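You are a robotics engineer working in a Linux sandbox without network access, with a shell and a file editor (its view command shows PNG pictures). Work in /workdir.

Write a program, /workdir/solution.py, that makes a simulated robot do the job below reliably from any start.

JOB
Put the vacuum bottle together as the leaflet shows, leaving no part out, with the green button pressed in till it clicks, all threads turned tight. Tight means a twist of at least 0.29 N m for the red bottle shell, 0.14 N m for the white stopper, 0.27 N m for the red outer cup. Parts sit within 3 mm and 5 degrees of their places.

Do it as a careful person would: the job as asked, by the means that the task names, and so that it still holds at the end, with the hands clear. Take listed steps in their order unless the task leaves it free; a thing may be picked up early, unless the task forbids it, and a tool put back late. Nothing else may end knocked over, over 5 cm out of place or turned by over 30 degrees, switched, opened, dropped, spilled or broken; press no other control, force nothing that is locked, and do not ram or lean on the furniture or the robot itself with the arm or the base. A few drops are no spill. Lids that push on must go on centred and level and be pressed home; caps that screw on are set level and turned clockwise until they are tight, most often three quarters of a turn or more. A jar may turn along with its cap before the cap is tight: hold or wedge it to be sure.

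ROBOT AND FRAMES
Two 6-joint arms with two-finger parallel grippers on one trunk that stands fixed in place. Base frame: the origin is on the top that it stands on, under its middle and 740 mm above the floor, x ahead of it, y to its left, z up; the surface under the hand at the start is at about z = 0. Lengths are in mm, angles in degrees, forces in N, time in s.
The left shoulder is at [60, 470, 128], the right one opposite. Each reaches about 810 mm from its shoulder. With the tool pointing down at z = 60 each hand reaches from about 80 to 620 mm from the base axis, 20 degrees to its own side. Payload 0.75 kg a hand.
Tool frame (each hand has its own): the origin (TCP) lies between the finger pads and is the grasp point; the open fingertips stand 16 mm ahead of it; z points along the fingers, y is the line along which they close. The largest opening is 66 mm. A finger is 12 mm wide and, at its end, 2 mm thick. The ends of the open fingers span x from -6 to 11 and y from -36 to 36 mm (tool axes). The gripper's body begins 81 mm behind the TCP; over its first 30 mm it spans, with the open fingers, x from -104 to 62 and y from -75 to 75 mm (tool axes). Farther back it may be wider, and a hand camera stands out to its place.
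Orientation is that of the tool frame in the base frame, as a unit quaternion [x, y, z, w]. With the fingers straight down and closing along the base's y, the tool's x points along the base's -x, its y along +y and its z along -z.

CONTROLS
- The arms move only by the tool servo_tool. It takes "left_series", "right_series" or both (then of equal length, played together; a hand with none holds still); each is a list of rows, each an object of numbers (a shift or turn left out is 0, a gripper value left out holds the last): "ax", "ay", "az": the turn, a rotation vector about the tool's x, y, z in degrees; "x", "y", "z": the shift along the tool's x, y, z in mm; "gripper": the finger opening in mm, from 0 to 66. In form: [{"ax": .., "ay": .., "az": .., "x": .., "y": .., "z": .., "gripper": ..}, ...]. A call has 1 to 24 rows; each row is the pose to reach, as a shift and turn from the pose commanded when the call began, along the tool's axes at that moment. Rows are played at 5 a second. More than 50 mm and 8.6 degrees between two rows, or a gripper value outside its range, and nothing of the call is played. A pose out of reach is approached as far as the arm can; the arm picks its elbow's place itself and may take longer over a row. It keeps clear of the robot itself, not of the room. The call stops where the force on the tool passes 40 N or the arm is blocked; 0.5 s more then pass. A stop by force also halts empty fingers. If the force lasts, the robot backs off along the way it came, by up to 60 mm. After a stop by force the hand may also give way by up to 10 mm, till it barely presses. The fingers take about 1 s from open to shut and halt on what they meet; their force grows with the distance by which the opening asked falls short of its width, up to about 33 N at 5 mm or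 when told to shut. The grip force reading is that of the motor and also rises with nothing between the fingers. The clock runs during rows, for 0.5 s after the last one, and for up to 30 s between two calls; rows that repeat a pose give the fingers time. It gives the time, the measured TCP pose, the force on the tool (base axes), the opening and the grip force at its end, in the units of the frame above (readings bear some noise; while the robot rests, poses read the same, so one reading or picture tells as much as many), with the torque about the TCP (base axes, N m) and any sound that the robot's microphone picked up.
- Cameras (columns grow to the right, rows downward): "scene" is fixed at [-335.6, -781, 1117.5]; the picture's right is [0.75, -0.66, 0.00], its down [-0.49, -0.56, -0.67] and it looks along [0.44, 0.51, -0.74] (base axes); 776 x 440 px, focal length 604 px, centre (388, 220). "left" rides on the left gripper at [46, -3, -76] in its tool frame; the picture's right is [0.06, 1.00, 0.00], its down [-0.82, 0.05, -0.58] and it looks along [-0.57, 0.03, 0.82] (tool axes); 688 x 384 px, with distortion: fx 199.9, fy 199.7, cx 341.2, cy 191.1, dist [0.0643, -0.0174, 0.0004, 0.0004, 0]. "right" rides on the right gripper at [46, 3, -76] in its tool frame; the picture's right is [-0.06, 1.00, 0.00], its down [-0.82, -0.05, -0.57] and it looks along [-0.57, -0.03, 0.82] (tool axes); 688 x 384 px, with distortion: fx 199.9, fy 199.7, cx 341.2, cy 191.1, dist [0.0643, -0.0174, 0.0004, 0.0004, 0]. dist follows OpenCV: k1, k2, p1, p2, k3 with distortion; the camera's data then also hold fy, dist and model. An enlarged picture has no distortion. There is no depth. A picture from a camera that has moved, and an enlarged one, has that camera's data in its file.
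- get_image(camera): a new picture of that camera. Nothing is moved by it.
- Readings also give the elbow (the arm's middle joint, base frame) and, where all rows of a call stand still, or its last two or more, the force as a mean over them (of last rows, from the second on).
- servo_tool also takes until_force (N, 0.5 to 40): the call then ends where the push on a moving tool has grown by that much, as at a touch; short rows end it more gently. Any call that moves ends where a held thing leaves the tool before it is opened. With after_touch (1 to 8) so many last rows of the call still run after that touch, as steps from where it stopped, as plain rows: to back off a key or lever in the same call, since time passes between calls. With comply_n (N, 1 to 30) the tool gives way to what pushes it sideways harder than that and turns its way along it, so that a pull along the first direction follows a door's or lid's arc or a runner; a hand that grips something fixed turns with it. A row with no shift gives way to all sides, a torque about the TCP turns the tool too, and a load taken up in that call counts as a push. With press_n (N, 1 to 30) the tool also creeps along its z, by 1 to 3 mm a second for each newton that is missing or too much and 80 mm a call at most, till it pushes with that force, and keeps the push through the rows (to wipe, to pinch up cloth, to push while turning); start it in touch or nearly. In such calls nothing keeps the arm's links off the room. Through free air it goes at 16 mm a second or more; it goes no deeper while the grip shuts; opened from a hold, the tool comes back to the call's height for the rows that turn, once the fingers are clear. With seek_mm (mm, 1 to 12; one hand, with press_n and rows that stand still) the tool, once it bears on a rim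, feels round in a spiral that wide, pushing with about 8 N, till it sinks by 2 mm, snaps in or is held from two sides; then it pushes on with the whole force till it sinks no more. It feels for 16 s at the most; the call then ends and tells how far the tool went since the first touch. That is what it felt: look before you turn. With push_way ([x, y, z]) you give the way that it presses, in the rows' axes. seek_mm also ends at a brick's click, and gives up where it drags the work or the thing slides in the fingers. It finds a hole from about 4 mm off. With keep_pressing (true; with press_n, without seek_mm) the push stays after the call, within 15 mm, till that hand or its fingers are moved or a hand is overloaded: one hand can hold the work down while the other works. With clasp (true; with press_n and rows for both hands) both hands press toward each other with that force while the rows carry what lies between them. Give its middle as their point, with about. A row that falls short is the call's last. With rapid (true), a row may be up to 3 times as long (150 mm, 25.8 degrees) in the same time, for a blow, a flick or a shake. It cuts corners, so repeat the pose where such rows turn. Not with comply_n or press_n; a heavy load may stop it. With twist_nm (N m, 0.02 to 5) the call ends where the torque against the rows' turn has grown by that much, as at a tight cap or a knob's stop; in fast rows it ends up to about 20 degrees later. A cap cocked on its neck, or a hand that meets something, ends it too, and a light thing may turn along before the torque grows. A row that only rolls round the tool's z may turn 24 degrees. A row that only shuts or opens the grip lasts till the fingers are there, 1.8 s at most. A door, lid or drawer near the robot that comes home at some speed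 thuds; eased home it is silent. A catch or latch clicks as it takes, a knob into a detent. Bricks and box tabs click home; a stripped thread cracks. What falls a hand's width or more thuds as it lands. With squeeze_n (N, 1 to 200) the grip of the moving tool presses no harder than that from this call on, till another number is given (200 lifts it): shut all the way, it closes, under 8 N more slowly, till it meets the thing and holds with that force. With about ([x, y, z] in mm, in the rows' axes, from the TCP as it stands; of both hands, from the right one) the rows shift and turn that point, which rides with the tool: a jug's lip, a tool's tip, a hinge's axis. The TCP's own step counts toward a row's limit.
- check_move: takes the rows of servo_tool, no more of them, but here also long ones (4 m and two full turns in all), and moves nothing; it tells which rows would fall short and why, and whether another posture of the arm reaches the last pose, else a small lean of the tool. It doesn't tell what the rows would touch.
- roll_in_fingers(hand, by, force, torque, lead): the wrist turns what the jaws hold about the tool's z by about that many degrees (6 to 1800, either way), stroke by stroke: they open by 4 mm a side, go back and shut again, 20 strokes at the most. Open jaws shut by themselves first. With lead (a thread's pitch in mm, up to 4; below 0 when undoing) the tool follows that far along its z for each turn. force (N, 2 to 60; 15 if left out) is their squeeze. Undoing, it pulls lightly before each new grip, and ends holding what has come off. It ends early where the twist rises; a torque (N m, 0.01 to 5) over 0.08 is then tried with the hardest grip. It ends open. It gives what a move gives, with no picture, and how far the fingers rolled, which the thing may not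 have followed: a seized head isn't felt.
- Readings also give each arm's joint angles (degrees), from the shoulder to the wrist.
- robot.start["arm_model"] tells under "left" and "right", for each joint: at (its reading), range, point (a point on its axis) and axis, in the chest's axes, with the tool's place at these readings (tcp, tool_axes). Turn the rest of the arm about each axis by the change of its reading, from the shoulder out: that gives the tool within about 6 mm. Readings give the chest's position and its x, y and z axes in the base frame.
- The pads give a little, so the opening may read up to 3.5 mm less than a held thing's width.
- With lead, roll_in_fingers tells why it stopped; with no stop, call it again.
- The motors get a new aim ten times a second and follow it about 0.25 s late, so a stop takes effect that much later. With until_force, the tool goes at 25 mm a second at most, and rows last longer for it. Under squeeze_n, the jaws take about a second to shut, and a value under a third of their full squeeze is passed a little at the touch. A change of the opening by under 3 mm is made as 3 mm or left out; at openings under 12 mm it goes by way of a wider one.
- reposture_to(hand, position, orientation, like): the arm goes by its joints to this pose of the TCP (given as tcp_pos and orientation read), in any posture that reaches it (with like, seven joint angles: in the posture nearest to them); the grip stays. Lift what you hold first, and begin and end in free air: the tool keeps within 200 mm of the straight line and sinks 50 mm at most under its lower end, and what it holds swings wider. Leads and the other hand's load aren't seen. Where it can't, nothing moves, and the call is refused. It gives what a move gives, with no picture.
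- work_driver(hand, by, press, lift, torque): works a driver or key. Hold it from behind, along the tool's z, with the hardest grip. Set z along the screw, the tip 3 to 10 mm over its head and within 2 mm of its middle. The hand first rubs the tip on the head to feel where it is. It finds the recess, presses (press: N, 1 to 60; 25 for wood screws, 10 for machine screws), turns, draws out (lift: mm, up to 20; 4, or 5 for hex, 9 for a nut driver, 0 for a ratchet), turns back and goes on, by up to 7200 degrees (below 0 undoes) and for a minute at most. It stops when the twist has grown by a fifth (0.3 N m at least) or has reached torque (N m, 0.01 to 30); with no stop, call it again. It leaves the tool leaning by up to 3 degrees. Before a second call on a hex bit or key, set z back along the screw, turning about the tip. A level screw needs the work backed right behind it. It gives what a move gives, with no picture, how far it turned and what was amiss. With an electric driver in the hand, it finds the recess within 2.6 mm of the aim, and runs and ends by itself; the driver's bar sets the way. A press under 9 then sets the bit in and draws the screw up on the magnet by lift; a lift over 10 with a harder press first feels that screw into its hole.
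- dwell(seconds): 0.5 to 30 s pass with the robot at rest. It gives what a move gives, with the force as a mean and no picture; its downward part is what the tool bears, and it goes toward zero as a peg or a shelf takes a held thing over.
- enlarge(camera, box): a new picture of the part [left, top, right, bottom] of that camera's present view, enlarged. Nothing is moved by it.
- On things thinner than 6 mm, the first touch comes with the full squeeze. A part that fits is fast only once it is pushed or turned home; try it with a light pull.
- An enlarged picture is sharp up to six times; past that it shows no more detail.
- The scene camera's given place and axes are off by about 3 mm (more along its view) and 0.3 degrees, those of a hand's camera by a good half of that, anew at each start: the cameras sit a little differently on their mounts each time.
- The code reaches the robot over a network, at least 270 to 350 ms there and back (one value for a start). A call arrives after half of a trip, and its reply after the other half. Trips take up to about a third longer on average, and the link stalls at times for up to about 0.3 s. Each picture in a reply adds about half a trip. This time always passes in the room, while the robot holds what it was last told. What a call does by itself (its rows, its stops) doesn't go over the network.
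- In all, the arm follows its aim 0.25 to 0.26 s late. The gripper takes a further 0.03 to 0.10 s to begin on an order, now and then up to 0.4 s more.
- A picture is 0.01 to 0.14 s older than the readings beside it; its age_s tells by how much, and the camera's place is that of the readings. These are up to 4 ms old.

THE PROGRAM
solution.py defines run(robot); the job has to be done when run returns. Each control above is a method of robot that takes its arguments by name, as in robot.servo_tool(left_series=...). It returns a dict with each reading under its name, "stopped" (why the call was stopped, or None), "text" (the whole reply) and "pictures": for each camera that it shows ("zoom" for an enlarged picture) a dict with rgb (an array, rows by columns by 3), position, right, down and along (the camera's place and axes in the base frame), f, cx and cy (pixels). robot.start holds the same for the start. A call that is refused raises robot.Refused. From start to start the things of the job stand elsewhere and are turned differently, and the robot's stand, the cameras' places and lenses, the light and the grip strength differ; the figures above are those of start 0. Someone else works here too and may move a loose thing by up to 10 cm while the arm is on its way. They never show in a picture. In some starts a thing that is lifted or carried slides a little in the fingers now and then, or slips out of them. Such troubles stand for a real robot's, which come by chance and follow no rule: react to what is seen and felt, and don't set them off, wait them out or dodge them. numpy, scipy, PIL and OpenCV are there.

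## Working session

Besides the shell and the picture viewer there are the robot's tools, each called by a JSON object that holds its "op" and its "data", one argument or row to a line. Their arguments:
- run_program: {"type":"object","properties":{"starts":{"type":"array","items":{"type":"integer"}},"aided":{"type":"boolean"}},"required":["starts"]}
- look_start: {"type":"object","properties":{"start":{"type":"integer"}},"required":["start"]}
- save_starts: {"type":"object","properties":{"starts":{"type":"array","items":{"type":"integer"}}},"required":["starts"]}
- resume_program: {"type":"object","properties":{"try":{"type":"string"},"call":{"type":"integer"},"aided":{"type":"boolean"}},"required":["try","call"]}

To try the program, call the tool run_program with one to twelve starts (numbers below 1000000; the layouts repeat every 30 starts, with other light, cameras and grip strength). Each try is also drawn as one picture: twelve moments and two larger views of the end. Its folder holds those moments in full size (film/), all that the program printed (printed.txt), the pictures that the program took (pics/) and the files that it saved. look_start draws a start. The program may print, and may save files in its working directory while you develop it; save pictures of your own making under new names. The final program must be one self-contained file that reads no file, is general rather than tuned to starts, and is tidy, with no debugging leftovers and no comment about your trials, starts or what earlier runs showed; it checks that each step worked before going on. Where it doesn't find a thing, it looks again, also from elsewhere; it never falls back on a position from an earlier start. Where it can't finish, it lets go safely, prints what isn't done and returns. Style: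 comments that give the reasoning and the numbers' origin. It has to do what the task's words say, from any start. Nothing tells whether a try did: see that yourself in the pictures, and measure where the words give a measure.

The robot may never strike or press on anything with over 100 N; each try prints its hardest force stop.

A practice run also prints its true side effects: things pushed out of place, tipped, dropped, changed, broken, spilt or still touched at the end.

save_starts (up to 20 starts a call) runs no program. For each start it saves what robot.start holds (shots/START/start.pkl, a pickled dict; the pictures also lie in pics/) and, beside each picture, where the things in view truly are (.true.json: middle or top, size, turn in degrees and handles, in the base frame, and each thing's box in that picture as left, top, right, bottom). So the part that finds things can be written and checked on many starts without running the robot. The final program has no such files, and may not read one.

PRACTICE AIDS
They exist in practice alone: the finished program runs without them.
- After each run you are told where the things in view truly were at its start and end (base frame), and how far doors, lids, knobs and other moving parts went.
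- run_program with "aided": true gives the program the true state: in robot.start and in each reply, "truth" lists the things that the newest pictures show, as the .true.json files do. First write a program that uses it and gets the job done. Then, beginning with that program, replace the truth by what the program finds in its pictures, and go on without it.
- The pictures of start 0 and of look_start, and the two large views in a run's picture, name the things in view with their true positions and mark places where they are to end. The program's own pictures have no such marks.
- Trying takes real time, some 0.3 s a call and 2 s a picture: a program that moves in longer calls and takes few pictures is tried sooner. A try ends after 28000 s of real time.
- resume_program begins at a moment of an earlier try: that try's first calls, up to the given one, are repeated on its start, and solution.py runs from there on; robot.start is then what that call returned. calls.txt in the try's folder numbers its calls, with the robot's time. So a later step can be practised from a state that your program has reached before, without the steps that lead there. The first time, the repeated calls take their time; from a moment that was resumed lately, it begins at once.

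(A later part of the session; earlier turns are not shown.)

```bash
cd /workdir && cat src/40_view.py src/50_belief.py
```

```text
# ---------------------------------------------------------------------------------------------
# Pictures, and the fit of a shape's edges to them. All of it is in the camera's frame.

# Colours as they were measured in pictures that show the board's wood as WOOD: the direction in RGB,
# how many degrees it may be off, and the range of lengths from shade to light.
WOOD = np.array([96, 72, 52])
COLOURS = {
    'wood': ((73, 55, 40), 2.0, 40, 190), 'table': ((49, 66, 57), 2.0, 50, 240),
    'red': ((95, 25, 19), 5.5, 30, 200), 'orange': ((88, 43, 20), 4.5, 45, 240),
    'yellow': ((79, 59, 19), 4.5, 55, 280), 'green': ((42, 77, 48), 4.0, 40, 200),
    'white': ((60, 58, 55), 2.5, 85, 450), 'cream': ((64, 59, 49), 2.2, 85, 420),
    'metal': ((60, 58, 55), 4.0, 0, 250), 'dark': ((60, 57, 56), 3.5, 0, 100),
    'mirror': ((59, 60, 54), 12, 0, 450),
}


class View:
    DIRECTIONS = 8

    def __init__(self, camera, picture, gain=1):
        self.camera, self.gain = camera, gain
        self.rgb = picture['rgb']
        self.focal = picture['f']
        self.centre = np.array([picture['cx'], picture['cy']]) - 0.5
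        self.size = np.array(self.rgb.shape[1::-1])
        # In logarithms an edge is as strong in shade as in light; the 20 damps the grain of dark parts.
        self.log = np.log(cv2.GaussianBlur(self.rgb.astype(np.float32), (0, 0), 0.8) + 20)
        self.edge_maps, self.tints = None, {}

    def project(self, points):
        return self.centre + self.focal * points[..., :2] / np.maximum(points[..., 2:], 1e-3)

    def rays(self, pixels):
        return unit(np.c_[(pixels - self.centre) / self.focal, np.ones(len(pixels))])

    def contains(self, pixels, border=3):
        return ((pixels > border) & (pixels < self.size - 1 - border)).all(-1)

    def cells(self, pixels):
        """Row and column of the nearest pixels."""
        return tuple(np.clip(pixels[..., i] + 0.5, 0, self.size[i] - 1).astype(np.intp) for i in (1, 0))

    def evidence(self, colour, pixels):
        """Near 1 where pixels have a colour, near -1 where they show wood or table instead, else near 0."""
        if colour not in self.tints:
            shown = (np.exp(self.log[::2, ::2]) - 19.5) * self.gain
            light = length(shown)
            weights = []
            for direction, tolerance, darkest, lightest in map(COLOURS.get, dict.fromkeys((colour, 'wood', 'table'))):
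                angle = np.arccos(np.clip(shown @ unit(np.array(direction)) / light, -1, 1))
                width = np.hypot(tolerance * DEG, 1.5 / light)  # the grain is about 1.5 levels
                beyond = np.log(np.clip(light, darkest, lightest) / light) / 0.15
                weights.append(np.exp(-0.5 * (angle / width) ** 2 - 0.5 * beyond ** 2) * 3 * DEG / width)
            self.tints[colour] = (weights[0] - sum(weights[1:])) / (sum(weights) + 0.03)
            if colour == 'mirror':  # it shows the wood too, but in streaks that the board does not have
                grey, window = self.log[::2, ::2].mean(2), (int(np.clip(self.focal / 250, 5, 15)) | 1,) * 2
                streaks = np.sqrt(abs(cv2.blur(grey * grey, window) - cv2.blur(grey, window) ** 2))
                self.tints[colour] = np.maximum(self.tints[colour], np.clip(streaks / 0.04 - 1.3, -1, 1))
        rows, columns = self.cells(pixels)
        return self.tints[colour][rows // 2, columns // 2] * self.contains(pixels, 0)

    def edge_likeness(self, pixels, normals, tolerance):
        """Near 1 where an edge runs close by in the right direction, near 0 in clutter or blank."""
        if self.edge_maps is None:
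            smooth = cv2.GaussianBlur(self.log, (0, 0), 0.9)
            dx, dy = (cv2.Sobel(smooth, cv2.CV_32F, *order) * 250 for order in ((1, 0), (0, 1)))
            grain = np.median(np.hypot(dx, dy).max(2))
            level = max(50, 3.5 * grain)
            found = cv2.Canny(dx.astype(np.int16), dy.astype(np.int16), 0.6 * level, level, L2gradient=True) > 0
            doubled = np.arctan2(2 * (dx * dy).sum(2), (dx * dx - dy * dy).sum(2))
            self.edge_maps = np.array([
                cv2.distanceTransform(np.uint8(~(found & (np.cos(doubled - angle) > np.cos(36 * DEG)))), cv2.DIST_L2, 3)
                for angle in np.arange(self.DIRECTIONS) * 2 * np.pi / self.DIRECTIONS]).clip(0, 999)
        way = np.round(np.arctan2(normals[:, 1], normals[:, 0]) * self.DIRECTIONS / np.pi).astype(int)
        rows, columns = self.cells(pixels)
        along, across = (np.exp(-0.5 * (self.edge_maps[(way + k) % self.DIRECTIONS, rows, columns] / tolerance) ** 2)
                         for k in (0, self.DIRECTIONS // 2))
        return (along - 0.4 * across) * self.contains(pixels)

    def crossings(self, pixels, normals, span):
        """Offsets and weights of the five strongest edges that cross each normal within the span."""
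        steps = np.arange(-span - 2, span + 3)[:, None]
        colours = 0
        for sideways in (-1.5, 0, 1.5):
            at = np.float32((pixels + sideways * normals[:, ::-1] * [1, -1])[:, None] + steps * normals[:, None])
            colours += cv2.remap(self.log, at[..., 0], at[..., 1], cv2.INTER_LINEAR, borderMode=cv2.BORDER_REPLICATE)
        slope = length(colours[:, 2:] - colours[:, :-2]) / 6
        before, here, after = slope[:, :-2], slope[:, 1:-1], slope[:, 2:]
        peaks = np.where((here > before) & (here >= after), here, 0)
        best = np.argsort(-peaks, 1)[:, :5]
        before, after, peaks = (np.take_along_axis(a, best, 1) for a in (before, after, peaks))
        offsets = best - span + np.clip(0.5 * (before - after) / np.minimum(before - 2 * peaks + after, -1e-9), -.5, .5)
        return offsets, peaks ** 2 / (peaks ** 2 + 0.04 ** 2)  # a step of 4 % a pixel counts half


def unhidden(points, pieces, slack=1.0):
    """Which points the camera sees past the pieces."""
    ways = length(points)
    seen = np.ones(len(points), bool)
    for shape, pose in pieces:
        seen &= shape.pierce(inverse(pose)[:3, 3], points / ways[:, None] @ pose[:3, :3]) > ways - slack
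    return seen


def silhouette(view, shape, pose):
    """Points on the near side of a shape, evenly spread over its image, and the area of each."""
    pixels = view.project(carry(pose, shape.skin))
    low, high = (np.clip(corner, -0.2 * view.size, 1.2 * view.size) for corner in (pixels.min(0), pixels.max(0)))
    shares = (np.mgrid[:18, :18].reshape(2, -1).T + 0.5) / 18
    rays = view.rays(low + shares * (high - low))
    ways = shape.pierce(inverse(pose)[:3, 3], rays @ pose[:3, :3])
    return (rays * ways[:, None].clip(0, 1e6))[ways < np.inf], np.prod(high - low) / len(shares)


class Edges:
    """The edges that a view would show of some pieces, at about every fourth pixel."""

    def __init__(self, view, pieces, screens):
        found = []
        for shape, pose in pieces:
            step = 4 * length(carry(pose, shape.middle)) / view.focal
            points, directions = shape.edges(inverse(pose)[:3, 3], np.clip(step, shape.reach / 40, shape.reach / 6))
            found.append(np.c_[carry(pose, points), directions @ pose[:3, :3].T])
        found = np.concatenate(found)
        found = found[unhidden(found[:, :3], pieces, 0.6)]
        whole = len(found)
        found = found[(found[:, 2] > 10) & view.contains(view.project(found[:, :3]))]
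        found = found[unhidden(found[:, :3], screens)]
        self.share = len(found) / max(whole, 1)
        self.view, self.pieces, self.points = view, pieces, found[:, :3]
        self.pixels = view.project(self.points)
        self.normals = unit(view.project(self.points + 0.05 * found[:, 3:]) - self.pixels)[:, ::-1] * [1, -1]

    def __len__(self):
        return len(self.points)

    def flow(self, pivot):
        """How each point's pixel moves with a twist about the pivot."""
        depth = self.points[:, 2:, None]
        along = np.dstack([np.tile(np.eye(2), (len(self), 1, 1)), -self.points[:, :2, None] / depth])
        along *= self.view.focal / depth
        return np.dstack([along, np.cross((self.points - pivot)[:, None], along)])

    def beside(self, pixels):
        return unhidden(1e4 * self.view.rays(pixels), self.pieces)

    def on_outline(self):
        """Which points border on the background, where an edge can be counted on."""
        return self.beside(self.pixels + 1.5 * self.normals) != self.beside(self.pixels - 1.5 * self.normals)

    def surround(self, gap):
        """Pixels of the background at some gap from the edges."""
        pixels = np.r_[self.pixels + gap * self.normals, self.pixels - gap * self.normals]
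        return pixels[self.beside(pixels)]


class Match:
    """The pose near a guess at which a body's edges lie best on those of a view.

    pieces(pose) gives the body's pieces; doubt is the guess's covariance about the body's pivot.
    """

    FEWEST = 14

    def __init__(self, view, pieces, pivot, guess, doubt, screens):
        self.pose, self.quality, self.share, self.merit = guess, 0, 0, -np.inf
        edges = Edges(view, pieces(guess), screens)
        if len(edges) < self.FEWEST:
            return
        self.share = edges.share
        twist = self.search(edges, carry(guess, pivot), doubt)
        for span, widths in ((7, (2.5, 2, 1.5)), (5, (1.5, 1.2, 1)), (3, (1, 0.8, 0.8))):
            self.pose = twisted(guess, twist, pivot)
            edges = Edges(view, pieces(self.pose), screens)
            if len(edges) < self.FEWEST:
                return
            offsets, strengths = view.crossings(edges.pixels, edges.normals, span)
            rows = np.einsum('ni,nij->nj', edges.normals, edges.flow(carry(self.pose, pivot)))
            step = np.zeros(6)
            for width in widths:  # each point is drawn to its edges by their nearness, ever more choosily
                pulls = strengths * np.exp(-0.5 * ((offsets - (rows @ step)[:, None]) / width) ** 2)
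                total = pulls.sum(1)
                weights = total / (total + 0.3) / width ** 2
                information = rows.T * weights @ rows
                gradient = rows.T @ (weights * (pulls * offsets).sum(1) / (total + 1e-12))
                step = np.linalg.solve(np.eye(6) + doubt @ information, doubt @ gradient - twist)
            twist = twist + step
        self.pose = twisted(self.pose, step, pivot)
        self.edges, self.share, self.support = edges, edges.share, pulls.max(1)
        outline = edges.on_outline()
        self.quality = (self.support @ (0.15 + outline)) / (0.15 + outline).sum()
        self.merit = (self.support - 0.2 - 0.2 * outline).sum()  # tells poses of one shape apart
        # Neighbouring points err alike, so all of them count as 12 that are good to half a pixel
        # and to the 0.2 mm of the outlines.
        error = np.hypot(0.5, 0.2 * view.focal / np.median(length(edges.points)))
        trust = min(12, len(edges) / 4) / len(edges) * (width / error) ** 2
        self.information, self.gradient = trust * information, trust * (gradient - information @ step)

    @staticmethod
    def search(edges, pivot, doubt):
        """Tries random twists within the doubt, in ever narrower rounds about the best."""
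        values, vectors = np.linalg.eigh(doubt)
        root = vectors * np.sqrt(np.maximum(values, 0))
        some = slice(None, None, len(edges) // 120 + 1)
        flow = edges.flow(pivot)[some] @ root
        squares, ways = np.linalg.eigh(np.einsum('nij,nik->jk', flow, flow) / len(flow))
        root, flow, sways = root @ ways, flow @ ways, np.sqrt(np.maximum(squares, 1e-9))
        best, scope = np.zeros(6), sways.max()
        random = np.random.default_rng(0)
        while scope > 0.9:
            tries = best + random.normal(size=(900, 6)) * np.minimum(1.5 * scope / sways, 1.2) * (sways > scope / 8)
            tries[0] = best
            pixels = edges.pixels[some] + (flow @ tries.T).transpose(2, 0, 1)
            scores = edges.view.edge_likeness(pixels, edges.normals[some], max(1.2, scope / 3)).mean(1)
            best, scope = tries[np.argmax(scores - 0.004 * (tries ** 2).sum(1))], scope / 2.5
        return root @ best
# ---------------------------------------------------------------------------------------------
# What is believed about the room: one Kalman filter over the joints' errors and the bodies' poses.

def camera_pose(picture):
    u, _, v = np.linalg.svd(np.array([picture['right'], picture['down'], picture['along']]).T)
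    pose = shift(picture['position'])
    pose[:3, :3] = u @ v
    return pose


class Body:
    def __init__(self, shape, pivot, index):
        self.shape, self.pivot = shape, pivot
        self.cells = slice(index, index + 6)  # its twist about the pivot, in the parent's axes
        self.parent = None  # a side for that hand, another body, or None for the room
        self.pose = np.eye(4)  # in the parent's frame
        self.known = False


class Belief:
    # A joint's true angle is its reading plus a lasting error of some degrees, plus a passing one
    # that changes with posture and load.
    LASTING = np.array([1.0, 1.8, 2.2, 2.5, 2.5, 2.5]) * DEG
    PASSING = np.array([0.2, 0.3, 0.3, 0.35, 0.35, 0.35]) * DEG
    POSTURE_CHANGE = 40 * DEG  # over this much joint travel the passing error is a new one

    def __init__(self, start):
        self.errors = {side: slice(12 * i, 12 * i + 12) for i, side in enumerate(SIDES)}
        self.offsets = np.zeros(24)
        shapes = {'scene camera': None, 'left camera': None, 'right camera': None, 'board': BOARD, **PARTS}
        self.bodies = {name: Body(shape, getattr(shape, 'centre', np.zeros(3)), 24 + 6 * i)
                       for i, (name, shape) in enumerate(shapes.items())}
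        self.covariance = np.zeros((24 + 6 * len(shapes),) * 2)
        self.covariance[:24, :24] = np.diag(np.tile(np.r_[self.LASTING, self.PASSING], 2) ** 2)
        self.joints, self.opening = {}, {}
        self.read(start)
        # The tolerances of the cameras' mounts are those that the robot's data give.
        self.put('scene camera', camera_pose(start['pictures']['scene']), spread(4, 0.35))
        self.mounts = {side: [] for side in SIDES}
        for side in SIDES:
            self.read_camera(side, start['pictures'][side])
            self.put(side + ' camera', self.mounts[side][0], spread(2, 0.2), side)

    def read(self, reply):
        for side in SIDES:
            joints = np.delete(reply[side + '_joint angles'], 2) * READING_SIGN[side] * DEG
            # The angles come in tenths of a degree; the finer reading of the TCP sharpens them.
            tcp = np.array(reply[side + '_tcp_pos'])
            rows = joint_twists(side, joints, tcp)[:3]
            miss = tcp - tool_pose(side, joints)[:3, 3]
            self.note_joints(side, joints + rows.T @ np.linalg.solve(rows @ rows.T + 1e4 * np.eye(3), miss))
            self.opening[side] = reply[side + '_width']

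    def read_camera(self, side, picture):
        """A hand's picture tells the arm's readings at its moment, given the mean mount so far."""
        mounts = self.mounts[side]
        mounts.append(inverse(tool_pose(side, self.joints[side])) @ camera_pose(picture))
        mount = twisted(mounts[0], np.median([twist_between(mounts[0], m) for m in mounts], 0), np.zeros(3))
        tool = camera_pose(picture) @ inverse(mount)
        miss = twist_between(tool_pose(side, self.joints[side]), tool)
        rows = joint_twists(side, self.joints[side], tool[:3, 3]) * np.repeat([1, 200], 3)[:, None]
        change = np.linalg.solve(rows.T @ rows + 400 * np.eye(6), rows.T @ (miss * np.repeat([1, 200], 3)))
        self.note_joints(side, self.joints[side] + change)

    def note_joints(self, side, joints):
        travel = length(joints - self.joints.get(side, joints))
        if travel > 0.3 * DEG:
            self.unsettle(side, np.exp(-(travel + 1.5 * DEG) / self.POSTURE_CHANGE))
        self.joints[side] = joints

    def unsettle(self, side, kept):
        """Lets the passing error of an arm fade to the share kept, and a new one take its place."""
        cells = np.arange(6) + self.errors[side].start + 6
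        self.offsets[cells] *= kept
        self.covariance[cells] *= kept
        self.covariance[:, cells] *= kept
        self.covariance[cells, cells] += (1 - kept ** 2) * self.PASSING ** 2

    def joint_error(self, side):
        return self.offsets[self.errors[side]].reshape(2, 6).sum(0)

    def true_joints(self, side):
        return self.joints[side] + self.joint_error(side)

    def knows(self, name):
        return name not in self.bodies or self.bodies[name].known and self.knows(self.bodies[name].parent)

    def holder(self, name):
        return self.bodies[name].parent if self.bodies[name].parent in SIDES else None

    def stack(self):
        return [name for name in PARTS if name == 'foot' or self.bodies[name].parent == 'foot']

    def locate(self, name):
        if name is None:
            return np.eye(4)
        if name in SIDES:
            return tool_pose(name, self.true_joints(name))
        return self.locate(self.bodies[name].parent) @ self.bodies[name].pose

    def relative(self, name, frame):
        return inverse(self.locate(frame)) @ self.locate(name)

    def centre(self, name):
        return carry(self.locate(name), self.bodies[name].pivot)

    def sensitivity(self, name):
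        """The twist of a frame about the room's origin for each entry of the state."""
        rows = np.zeros((6, len(self.covariance)))
        if name in SIDES:
            rows[:, self.errors[name]] = np.tile(joint_twists(name, self.true_joints(name)), 2)
        elif name is not None:
            body = self.bodies[name]
            rows = self.sensitivity(body.parent)
            rows[:, body.cells] = np.linalg.inv(transfer(self.locate(body.parent)[:3, :3], self.centre(name)))
        return rows

    def pivot(self, name):
        return FINGERTIP if name in SIDES else self.bodies[name].pivot

    def relative_sensitivity(self, name, frame):
        """The same for a body's twist about its pivot, against another frame and in that one's axes."""
        to_frame = transfer(self.locate(frame)[:3, :3], carry(self.locate(name), self.pivot(name)))
        return to_frame @ (self.sensitivity(name) - self.sensitivity(frame))

    def doubt(self, name, frame):
        rows = self.relative_sensitivity(name, frame)
        return rows @ self.covariance @ rows.T

    def put(self, name, pose, doubt, parent=None):
        """Sets a body's pose in its parent's frame, regardless of what was believed before."""
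        body = self.bodies[name]
        body.pose, body.parent, body.known = pose, parent, True
        self.covariance[body.cells] = self.covariance[:, body.cells] = 0
        self.loosen(name, doubt)

    def forget(self, name):
        self.bodies[name].known, self.bodies[name].parent = False, None

    def loosen(self, name, doubt):
        cells = self.bodies[name].cells
        self.covariance[cells, cells] += doubt

    def attach(self, name, parent):
        """From now on the body moves with another parent."""
        body = self.bodies[name]
        change = np.eye(len(self.covariance))
        change[body.cells] = self.relative_sensitivity(name, parent)
        self.covariance = change @ self.covariance @ change.T
        body.pose, body.parent = self.relative(name, parent), parent

    def fuse(self, name, frame, pose, information, gradient=np.zeros(6)):
        """Takes in a measured pose of a body in a frame; a few rounds deal with large turns."""
        total = np.zeros(len(self.covariance))
        for _ in range(3):
            rows = self.relative_sensitivity(name, frame)
            miss = twist_between(self.relative(name, frame), pose, self.pivot(name))
            gain = self.covariance @ rows.T @ np.linalg.inv(np.eye(6) + information @ rows @ self.covariance @ rows.T)
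            step = gain @ (gradient + information @ (miss + rows @ total)) - total
            total += step
            self.offsets += step[:24]
            for body in self.bodies.values():
                body.pose = twisted(body.pose, step[body.cells], body.pivot)
        self.covariance -= gain @ information @ rows @ self.covariance
        self.covariance = (self.covariance + self.covariance.T) / 2

    def assume(self, name, frame, pose, doubt):
        """Takes in what contact tells about a body's pose in a frame."""
        self.fuse(name, frame, pose, np.linalg.inv(doubt))

    def robot_pieces(self, side):
        return ([(PEDESTAL, shift(SHOULDER[side]))]
                + arm_pieces(side, self.true_joints(side), self.opening[side]))

    def body_pieces(self, without=()):
        return [(body.shape, self.locate(name)) for name, body in self.bodies.items()
                if body.shape and self.knows(name) and name not in without]

    def screens(self, camera, without=()):
        """All that may hide something from a camera, in its frame."""
        pieces = self.body_pieces(['board', *without]) + [(MAST, np.eye(4))]
        if self.knows('board') and 'board' not in without:
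            pieces.append((NESTS, self.locate('board')))
        for side in SIDES:
            arm = self.robot_pieces(side)
            if camera == side + ' camera':  # its own housing is behind it
                arm = arm[:-3] if side in without else arm[:-3] + arm[-2:]
            pieces += arm
        into = inverse(self.locate(camera))
        return [(shape, into @ pose) for shape, pose in pieces]

    def match(self, view, name):
        """Fits a body, or the fingers of the camera's own hand, to a view."""
        if name in SIDES:
            def pieces(pose):
                return hand_pieces(pose, self.opening[name])[1:]
        else:
            def pieces(pose):
                return [(self.bodies[name].shape, pose)]
        guess, doubt = self.relative(name, view.camera), self.doubt(name, view.camera)
        match = Match(view, pieces, self.pivot(name), guess, doubt, self.screens(view.camera, [name]))
        match.surprise = 0
        if match.quality:  # by how many standard deviations the fit differs from the belief
            pull = match.gradient + match.information @ twist_between(guess, match.pose, self.pivot(name))
            step = np.linalg.solve(np.eye(6) + doubt @ match.information, doubt @ pull)
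            match.surprise = np.sqrt(abs(step @ np.linalg.solve(doubt + 1e-12 * np.eye(6), step)))
        return match

    def tint(self, view, name, pose=None):
        """The share of a part that a view should show, and the evidence of its colour there."""
        points, _ = silhouette(view, PARTS[name], self.relative(name, view.camera) if pose is None else pose)
        seen = view.contains(view.project(points)) & unhidden(points, self.screens(view.camera, [name]))
        evidence = view.evidence(PARTS[name].colour, view.project(points[seen]))
        return seen.sum() / max(len(seen), 1), evidence.sum() / (len(evidence) + 3)

    def accept(self, view, name, match):
        self.fuse(name, view.camera, match.pose, match.information, match.gradient)
```

```bash
cd /workdir && cat src/60_motion.py src/65_plan.py
```

```text
# ---------------------------------------------------------------------------------------------
# Moving the arms. Goals are true poses; the believed joint errors and the friction are made up for.

class Arms:
    # Each joint is a spring with friction: it sags under a part of the hand's weight, and it only
    # moves once its command leads it by some play, which grows with that weight's lever.
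    STIFFNESS = np.array([200, 240, 190, 95, 95, 12]) * 1e3  # N mm per radian
    SAGGING_WEIGHT = np.array([0, 10, 6, 5, 5, 0])  # N
    RUBBING_WEIGHT = np.array([0, 6.5, 5.7, 3, 3, 0])  # N
    IDLE_PLAY = np.array([0.25, 0.02, 0.02, 0.11, 0.11, 0.21]) * DEG
    ROW_SHIFT, ROW_TURN, ROWS = 36, 7 * DEG, 24  # within what servo_tool allows

    def __init__(self, robot, belief):
        self.robot, self.belief = robot, belief
        self.reply = robot.start
        self.aim = dict(belief.joints)  # the last command
        self.adrift = set(SIDES)  # the arms whose last command is known to half a degree only
        self.bias = {side: np.zeros(6) for side in SIDES}  # the sag beyond what is foreseen
        self.sounds = []

    def call(self, control, **arguments):
        try:
            reply = getattr(self.robot, control)(**arguments)
        except self.robot.Refused as refusal:
            self.adrift.update(SIDES)
            raise Setback(f'the robot refused: {refusal}') from refusal
        if control != 'enlarge':
            self.reply = reply
            self.belief.read(reply)
            self.sounds.append(str(reply.get('heard')))
        return reply

    def anchor(self, side):
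        """Rows count from the last command, which is unknown at first and after a stop: this gives
        an absolute one."""
        self.aim[side] = self.belief.joints[side] + self.friction(side, self.belief.joints[side])[0]
        pose = tool_pose(side, self.aim[side])
        vector = cv2.Rodrigues(pose[:3, :3])[0].ravel()
        quaternion = np.r_[unit(vector) * np.sin(length(vector) / 2), np.cos(length(vector) / 2)]
        try:
            self.call('reposture_to', hand=side, position=pose[:3, 3].tolist(), orientation=quaternion.tolist(),
                      like=self.reply[side + '_joint angles'])
        except Setback:
            return  # the bias takes up the difference
        self.adrift.discard(side)
        self.bias[side] = np.zeros(6)

    def friction(self, side, joints):
        """The middle and the half width of the range in which a command may lead the joints at rest."""
        lever = joint_twists(side, joints, carry(tool_pose(side, joints), -120 * EZ))[2] / self.STIFFNESS
        return lever * self.SAGGING_WEIGHT, self.IDLE_PLAY + abs(lever) * self.RUBBING_WEIGHT

    def between(self, side, start, end, pace=1.0):
        """Evenly spaced joint angles after start and up to end, close enough to be rows."""
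        for count in itertools.count(1):
            steps = np.linspace(start, end, count + 1)
            poses = [tool_pose(side, joints) for joints in steps]
            twists = np.array([twist_between(a, b) for a, b in zip(poses, poses[1:])])
            if (length(twists[:, :3]).max() <= pace * self.ROW_SHIFT and abs(end - start).max() <= count * 10 * DEG
                    and length(twists[:, 3:]).max() <= pace * self.ROW_TURN):
                return list(steps[1:])

    def send(self, side, aims, opening=None, **options):
        """Commands joint angles, one row each. Returns why the robot stopped short, or None."""
        aims = [step for a, b in zip([self.aim[side]] + aims, aims) for step in self.between(side, a, b, 1.15)]
        size = -(-len(aims) // -(-len(aims) // (self.ROWS - 3)))
        for first in range(0, len(aims), size):
            back = inverse(tool_pose(side, self.aim[side]))
            rows = []
            for self.aim[side] in aims[first:first + size]:
                twist = twist_between(np.eye(4), back @ tool_pose(side, self.aim[side])) / np.repeat([1, DEG], 3)
                rows.append(dict(zip(('x', 'y', 'z', 'ax', 'ay', 'az'), twist.tolist())))
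                if opening is not None:
                    rows[-1]['gripper'] = float(opening)
            stopped = self.call('servo_tool', **{side + '_series': rows}, **options)['stopped']
            if stopped:
                self.aim[side] = self.belief.joints[side]  # as the robot does after a stop
                self.adrift.add(side)
                return stopped
        return None

    def follow(self, side, path, push=0, learn=True, **options):
        """Takes an arm through true joint angles, with a downward push in N at each of them."""
        error, last = self.belief.joint_error(side), self.belief.joints[side]
        start, lead, aims = last, np.zeros(6), []
        for joints, force in zip(path, np.broadcast_to(push, len(path))):
            goal = joints - error
            moving = abs(goal - last) > 0.1 * DEG
            lead, last = np.where(moving, np.sign(goal - last), lead), np.where(moving, goal, last)
            give = -force * joint_twists(side, joints, carry(tool_pose(side, joints), PAD))[2] / self.STIFFNESS
            lead = np.where(abs(give) > 0.1 * DEG, np.sign(give), lead)
            sag, play = self.friction(side, joints)
            aims.append(goal + sag + self.bias[side] + lead * play + give)
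        stopped = self.send(side, aims + aims[-1:], **options)
        if learn and not stopped:  # what is left of a short move in free air shows an unforeseen sag
            miss = goal - self.belief.joints[side]
            telling = (lead != 0) & (abs(goal - start).max() < 12 * DEG)
            share = np.where(abs(miss) > 0.3 * DEG, 0.6, 0.25)  # less than that is mostly scatter
            self.bias[side] = np.clip(self.bias[side] + share * miss * telling, -0.9 * DEG, 0.9 * DEG)
        return stopped

    def travel(self, side, stations, pace=1.0, **options):
        if side in self.adrift:
            self.anchor(side)
        stations = [self.belief.true_joints(side)] + list(stations)
        path = [step for a, b in zip(stations, stations[1:]) for step in self.between(side, a, b, pace)]
        self.bias[side] = self.bias[side] / 2
        if self.follow(side, path, **options):
            raise Setback('the arm was stopped on its way')

    def straight(self, side, goal, step=12, start=None):
        """The joint angles along a straight line of the fingertips."""
        start = self.belief.locate(side) if start is None else start
        twist = twist_between(start, goal, FINGERTIP)
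        count = int(max(length(twist[:3]) / step, length(twist[3:]) / (4 * DEG))) + 1
        path = [joints_for(side, twisted(start, twist * (i + 1) / count, FINGERTIP)) for i in range(count)]
        if min(map(leeway, path)) < -5 * DEG:
            raise Setback('the hand cannot reach that far')
        return path

    def line(self, side, goal, step=12, **options):
        if self.follow(side, self.straight(side, goal, step), **options):
            raise Setback('the hand was stopped')

    def settle(self, side, goal, point=FINGERTIP, tolerance=0.8, slack=1.5):
        """Brings a point of the hand to its goal in free air, to within a tolerance sideways and a
        slack in height. The big joints stick and slip by a millimetre's worth, so the last bit is
        left to the wrist."""
        for _ in range(5):
            joints, pose = self.belief.true_joints(side), self.belief.locate(side)
            miss = twist_between(pose, goal, point)
            if length(miss[:2]) < tolerance and abs(miss[2]) < slack and length(miss[3:]) < 1 * DEG:
                break
            change = joints_for(side, goal) - joints
            if abs(change).max() > 2 * DEG:
                self.line(side, goal, 6)
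                continue
            rows = joint_twists(side, joints, carry(pose, point))
            rows, miss = (a / np.array([[0.3, 0.3, slack / 2, 0.5 * DEG, 0.5 * DEG, 1 * DEG]]).T
                          for a in (rows, miss[:, None]))
            options = []  # as few joints as will do: each that moves may miss by a tenth of a degree
            for used in itertools.product((0, 1), repeat=6):
                change = np.linalg.lstsq(rows * used, miss, rcond=None)[0]
                if (abs(change[:, 0]) > 0.1 * DEG).sum() == sum(used):
                    scatter = ((rows * used * 0.13 * DEG) ** 2).sum()
                    options.append((((rows @ change - miss) ** 2).sum() + scatter, change[:, 0]))
            change = min(options, key=lambda option: option[0])[1]
            if not change.any():
                break
            self.follow(side, [joints + change])

    def grip(self, side, *openings):
        """Moves the fingers alone, a row for each opening; they need two more rows to get there."""
        rows = [{'gripper': float(np.clip(width, 0, FULL_OPENING))} for width in openings + openings[-1:] * 2]
        if self.call('servo_tool', **{side + '_series': rows})['stopped']:
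            self.aim[side] = self.belief.joints[side]
            self.adrift.add(side)
            self.call('servo_tool', **{side + '_series': rows[-3:]})
        return self.belief.opening[side]

    def twist(self, side):
        """The torque in N m against a clockwise turn of the hand."""
        return -tool_pose(side, self.belief.joints[side])[:3, 2] @ self.reply[side + '_wrist_torque']
# ---------------------------------------------------------------------------------------------
# Choosing grasps and ways.

class Grip:
    """Where the fingers close on a part: the width there, and the band of heights they may use.

    They close on the part's axis, or on an upright line at some offset from it.
    """

    def __init__(self, width, low, high, offset=(0, 0), soft=False):
        self.width, self.low, self.high, self.offset = width, low, high, offset
        self.opening = min(FULL_OPENING, width + (10 if 10 < width < 20 else 16))
        self.shut = width - (3.5 if soft else 9)  # rubber is only dented, so that it stays round

    def pose(self, lean, reverse=False):
        """The hand in the part's frame, leaning about its closing line, as far down as the band allows."""
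        # The more the fingers cross the axis, the farther they reach past it, where they are wider.
        depth = 3 + np.clip(self.width / 2 - 5, 0, 8) * np.sin(lean) ** 2
        hand = turn(EY * (np.pi + lean)) @ turn(EZ * np.pi * reverse) @ shift((-PAD[0], 0, depth - FINGERTIP[2]))
        corners = np.array([(x + flare * back, 0, 16 - back) for x, flare in ((-1, -0.36), (8.1, 0.2))
                            for back in (0, depth)])
        heights = carry(hand, corners)[:, 2]
        if abs(lean) < 100 * DEG:
            height = min(self.low - heights.min(), self.high - 1)
        else:  # from the underside of a part that stands on its head
            height = max(self.high - 1.5 - heights.max(), self.low - 1)
        return shift((*self.offset, height)) @ hand


GRIPS = {
    'cushion': Grip(58, 14, 24, soft=True),
    'liner': Grip(32.8, 126.5, 143),
    'gasket': Grip(4.1, 5, 11, (0, 19)),
    'shell': Grip(49.8, 139, 160),
    'bumper': Grip(4, 20, 30, (0, 46)),
    'ring': Grip(34, 1.5, 7, (44, 0)),
    'strainer': Grip(32, 35.5, 43),
    'stopper': Grip(40, 6, 27),
    'button': Grip(18, 6.5, 13),
    'inner cup': Grip(48, 16, 42),
    'outer cup': Grip(59, 24, 62),
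}
ALL_ROUND = np.arange(0, 360, 15) * DEG
FOLDED = [(-35, 120, 85), (-55, 125, 90), (-10, 100, 85)]  # shoulder, elbow, pitch: the fingers pass over all parts
BACK_OFF = 45  # the hand waits this far back from a grasp
GROUND = [(Shape(box((-900, 900), (-1200, 1200), (-50, 0)), step=900), np.eye(4))]


def leans(sizes):
    return list(dict.fromkeys(sign * size for size in sizes for sign in (1, -1)))


def pressing_pose(point, lean):
    """The hand in a part's frame with the lowest spot of its fingertips on a point."""
    return shift(point) @ turn(EY * (np.pi + lean)) @ shift(4.5 * np.sign(lean) * EX - FINGERTIP)


def strain(joints):
    """How awkward a posture is: a stretched elbow or wrist makes small moves coarse."""
    if leeway(joints) < 0:
        return np.inf
    return (3 * max(0, 1 - (joints[2] - LOWEST[2]) / (35 * DEG)) ** 2
            + 3 * max(0, 1 - leeway(joints) / (15 * DEG)) ** 2 + 0.2 * joints[3] ** 2 + 0.1 * joints[5] ** 2)


class Planner:
    def __init__(self, belief):
        self.belief = belief
        self.random = np.random.default_rng(0)

    def obstacles(self, side, without=(), with_other_arm=True):
        """All but the table and the board."""
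        board = self.belief.locate('board')
        hem = shift(-25 * EY)  # the fingers may brush the cloth's edge
        pieces = [(LEAFLET, board), (WALL, board), (CLOTH, board @ hem), (MAST, np.eye(4))]
        pieces += self.belief.body_pieces(['board', *without])
        pieces += self.belief.robot_pieces(other(side))[:None if with_other_arm else 1]
        return pieces

    def floor(self):
        return GROUND + [(BOARD, self.belief.locate('board'))]

    def gap(self, side, joints, opening, pieces, load=None):
        """The least distance of an arm, and of the points it carries, from the pieces and its own pedestal."""
        arm = arm_pieces(side, joints, opening)
        points = skin_of(arm[1:])
        if load is not None:
            points = np.r_[points, carry(arm[2][1], load)]
        return min(clearance(np.r_[skin_of(arm[:1]), points], pieces),
                   clearance(points, [(PEDESTAL, shift(SHOULDER[side]))]))

    def station_cost(self, side, poses, opening, name, part_pose):
        """The cost of a hand's standing at a part (the first pose) and coming by the other poses."""
        postures = [joints_for(side, pose) for pose in poses]
        hand = hand_pieces(poses[0], opening)
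        if (clearance(skin_of(hand[1:]), self.floor()) < 0.3 or clearance(skin_of(hand[:1]), self.floor()) < 8
                or clearance(skin_of(hand[:1]), [(PARTS[name], part_pose)]) < 5):
            return np.inf
        on_stack = self.belief.stack()
        placing = length(part_pose[:2, 3] - self.belief.locate('foot')[:2, 3]) < 5
        pieces = self.obstacles(side, [name] + (on_stack if placing else []), False)
        gap = min(self.gap(side, joints, opening, pieces) for joints in postures)
        if placing:
            stack = [(PARTS[n], self.belief.locate(n)) for n in on_stack if n != name]
            if clearance(skin_of(hand[1:]), stack) < 0.3:
                return np.inf
            gap = min(gap, clearance(skin_of(hand[:1]), stack))
        return np.inf if gap < 2 else 30 / gap - 0.4

    def best_station(self, side, name, base, opening, part_pose, rise):
        """The cheapest way to turn a grasp about the axis of a part that is at part_pose and is
        lifted or lowered by rise: (cost, hand in the part's frame)."""
        options = []
        for azimuth in [0] if name == 'ring' else ALL_ROUND:
            grasp = turn(EZ * azimuth) @ base
            pose = part_pose @ grasp
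            poses = [pose, pose @ shift(-EZ * BACK_OFF), shift(EZ * rise) @ pose]
            postures = np.array([joints_for(side, p) for p in poses])
            if np.ptp(postures, axis=0).max() < 70 * DEG:
                # A closing line that is not level would put one finger under the part.
                options.append((max(map(strain, postures)) + 20 * pose[2, 1] ** 2, grasp, poses))
        best = (np.inf, None)
        for cost, grasp, poses in sorted(options, key=lambda option: option[0]):
            if cost >= best[0]:
                break
            cost += self.station_cost(side, poses, opening, name, part_pose)
            if cost < best[0]:
                best = (cost, grasp)
        return best

    def stations(self, name, opening, pose, rise):
        """best_station() as a function of the way to take a part: (side, lean, reverse)."""
        return functools.cache(lambda side, lean, reverse: self.best_station(
            side, name, GRIPS[name].pose(lean * DEG, reverse), opening, pose, rise))

    def cheapest(self, name, take, put, inverted=False):
        """The best way to take a part at one of two stations and put it at the other: (cost, side, grasp)."""
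        best = (np.inf, None, None)
        for lean, side, reverse in itertools.product(leans((135, 120) if inverted else range(0, 91, 15)), SIDES,
                                                     {False, any(GRIPS[name].offset)}):
            cost = 0 if inverted else (lean / 30) ** 2
            for station in (take, put):
                if cost < best[0]:
                    cost += station(side, lean, reverse)[0]
            if cost < best[0]:
                best = (cost, side, take(side, lean, reverse)[1])
        return best

    def resting_places(self, name):
        """Free places on the board to set a part down and take it anew: upright first, then lying."""
        board, part = self.belief.locate('board'), PARTS[name]
        others = self.belief.body_pieces(['board', name]) + [(NESTS, board)]
        spots = carry(board, floor_grid((-140, -360), (100, 361), 40).reshape(-1, 3) + EZ * BOARD_TOP)
        room = np.array([clearance(spot + np.outer([5, 40], EZ), others) - part.radius for spot in spots]).clip(None, 45)
        wanted = (self.belief.centre(name) + 2 * self.belief.centre('foot')) / 3
        chosen = []
        for spot in spots[np.argsort(length(spots - wanted) - 5 * room)]:
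            if len(chosen) < 6 and all(length(spot - taken) > 75 for taken in chosen):
                chosen.append(spot)
        for group in rests(name)[:2]:
            places = [shift(spot) @ pose for spot in chosen for pose in group[::2]]
            yield [place for place in places if clearance(carry(place, part.skin), others) > 12]

    def aside(self, side):
        """The resting posture in which an arm hides the least of the board from the scene camera."""
        into = inverse(self.belief.locate('scene camera'))
        spots = carry(into @ self.belief.locate('board'), floor_grid((-220, -450), (200, 451), 30).reshape(-1, 3))
        pieces, options = self.obstacles(side, with_other_arm=False), []
        for yaw, (shoulder, elbow, pitch) in itertools.product(
                (-5, 10, 25) if side == 'left' else (-30, -55, -80, -105, -130), FOLDED):
            joints = np.array([yaw, shoulder, elbow, 0, pitch, 0]) * DEG
            arm = [(shape, into @ pose) for shape, pose in arm_pieces(side, joints, FULL_OPENING)]
            if self.gap(side, joints, FULL_OPENING, pieces) > 35 and clearance(np.zeros((1, 3)), arm) > 60:
                options.append((1 - unhidden(spots, arm).mean() + 0.03 * abs(joints[0]), joints))
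        return min(options, key=lambda option: option[0])[1]

    def route(self, side, goal, opening, held=None):
        """Stations in joint space that lead to the goal with room to spare."""
        start = self.belief.true_joints(side)
        pieces = self.obstacles(side, [held]) + self.floor()
        load = carry(self.belief.relative(held, side), PARTS[held].skin[::3]) if held else None
        ends = [(carry(tool_pose(side, joints), FINGERTIP), self.gap(side, joints, opening, pieces, load))
                for joints in (start, goal)]
        known = {}

        def free(a, b):
            key = (a.tobytes(), b.tobytes())
            if key not in known:
                count = int(abs(b - a) @ [550, 550, 450, 250, 300, 110] / 35) + 2
                known[key] = all(roomy(joints) for joints in self.random.permutation(np.linspace(a, b, count + 1)[1:]))
            return known[key]

        def roomy(joints):  # 25 mm, but near the ends no more than they have
            tip = carry(tool_pose(side, joints), FINGERTIP)
            needed = min([25] + [gap - 1.5 + 0.1 * length(tip - end) for end, gap in ends])
            return self.gap(side, joints, opening, pieces, load) > needed

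        def drawn_in(joints, angle):
            return np.clip(joints + angle * DEG * np.array([0, -1, 0.3, 0, 0.7, 0]), LOWEST, HIGHEST)

        # While a part is missing it may stand anywhere, so only the high ways are taken.
        lifts = (0, 12, 25, 45) if all(map(self.belief.knows, PARTS)) else (25, 45)
        lifts = sorted(itertools.product(lifts, repeat=2), key=sum)
        tries = [[drawn_in(start, a), drawn_in(goal, b)] for a, b in lifts]
        for _ in range(60):
            a, b = lifts[self.random.integers(len(lifts))]
            middle = drawn_in((start + goal) / 2 + self.random.normal(size=6) * 25 * DEG, 35)
            tries.append([drawn_in(start, a), middle, drawn_in(goal, b)])
        for stations in tries:
            stations = [start] + stations + [goal]
            legs = [(a, b) for a, b in zip(stations, stations[1:]) if length(a - b) > 1e-6]
            if all(free(a, b) for a, b in legs):
                return [b for _, b in legs] or [goal]
        return None
```

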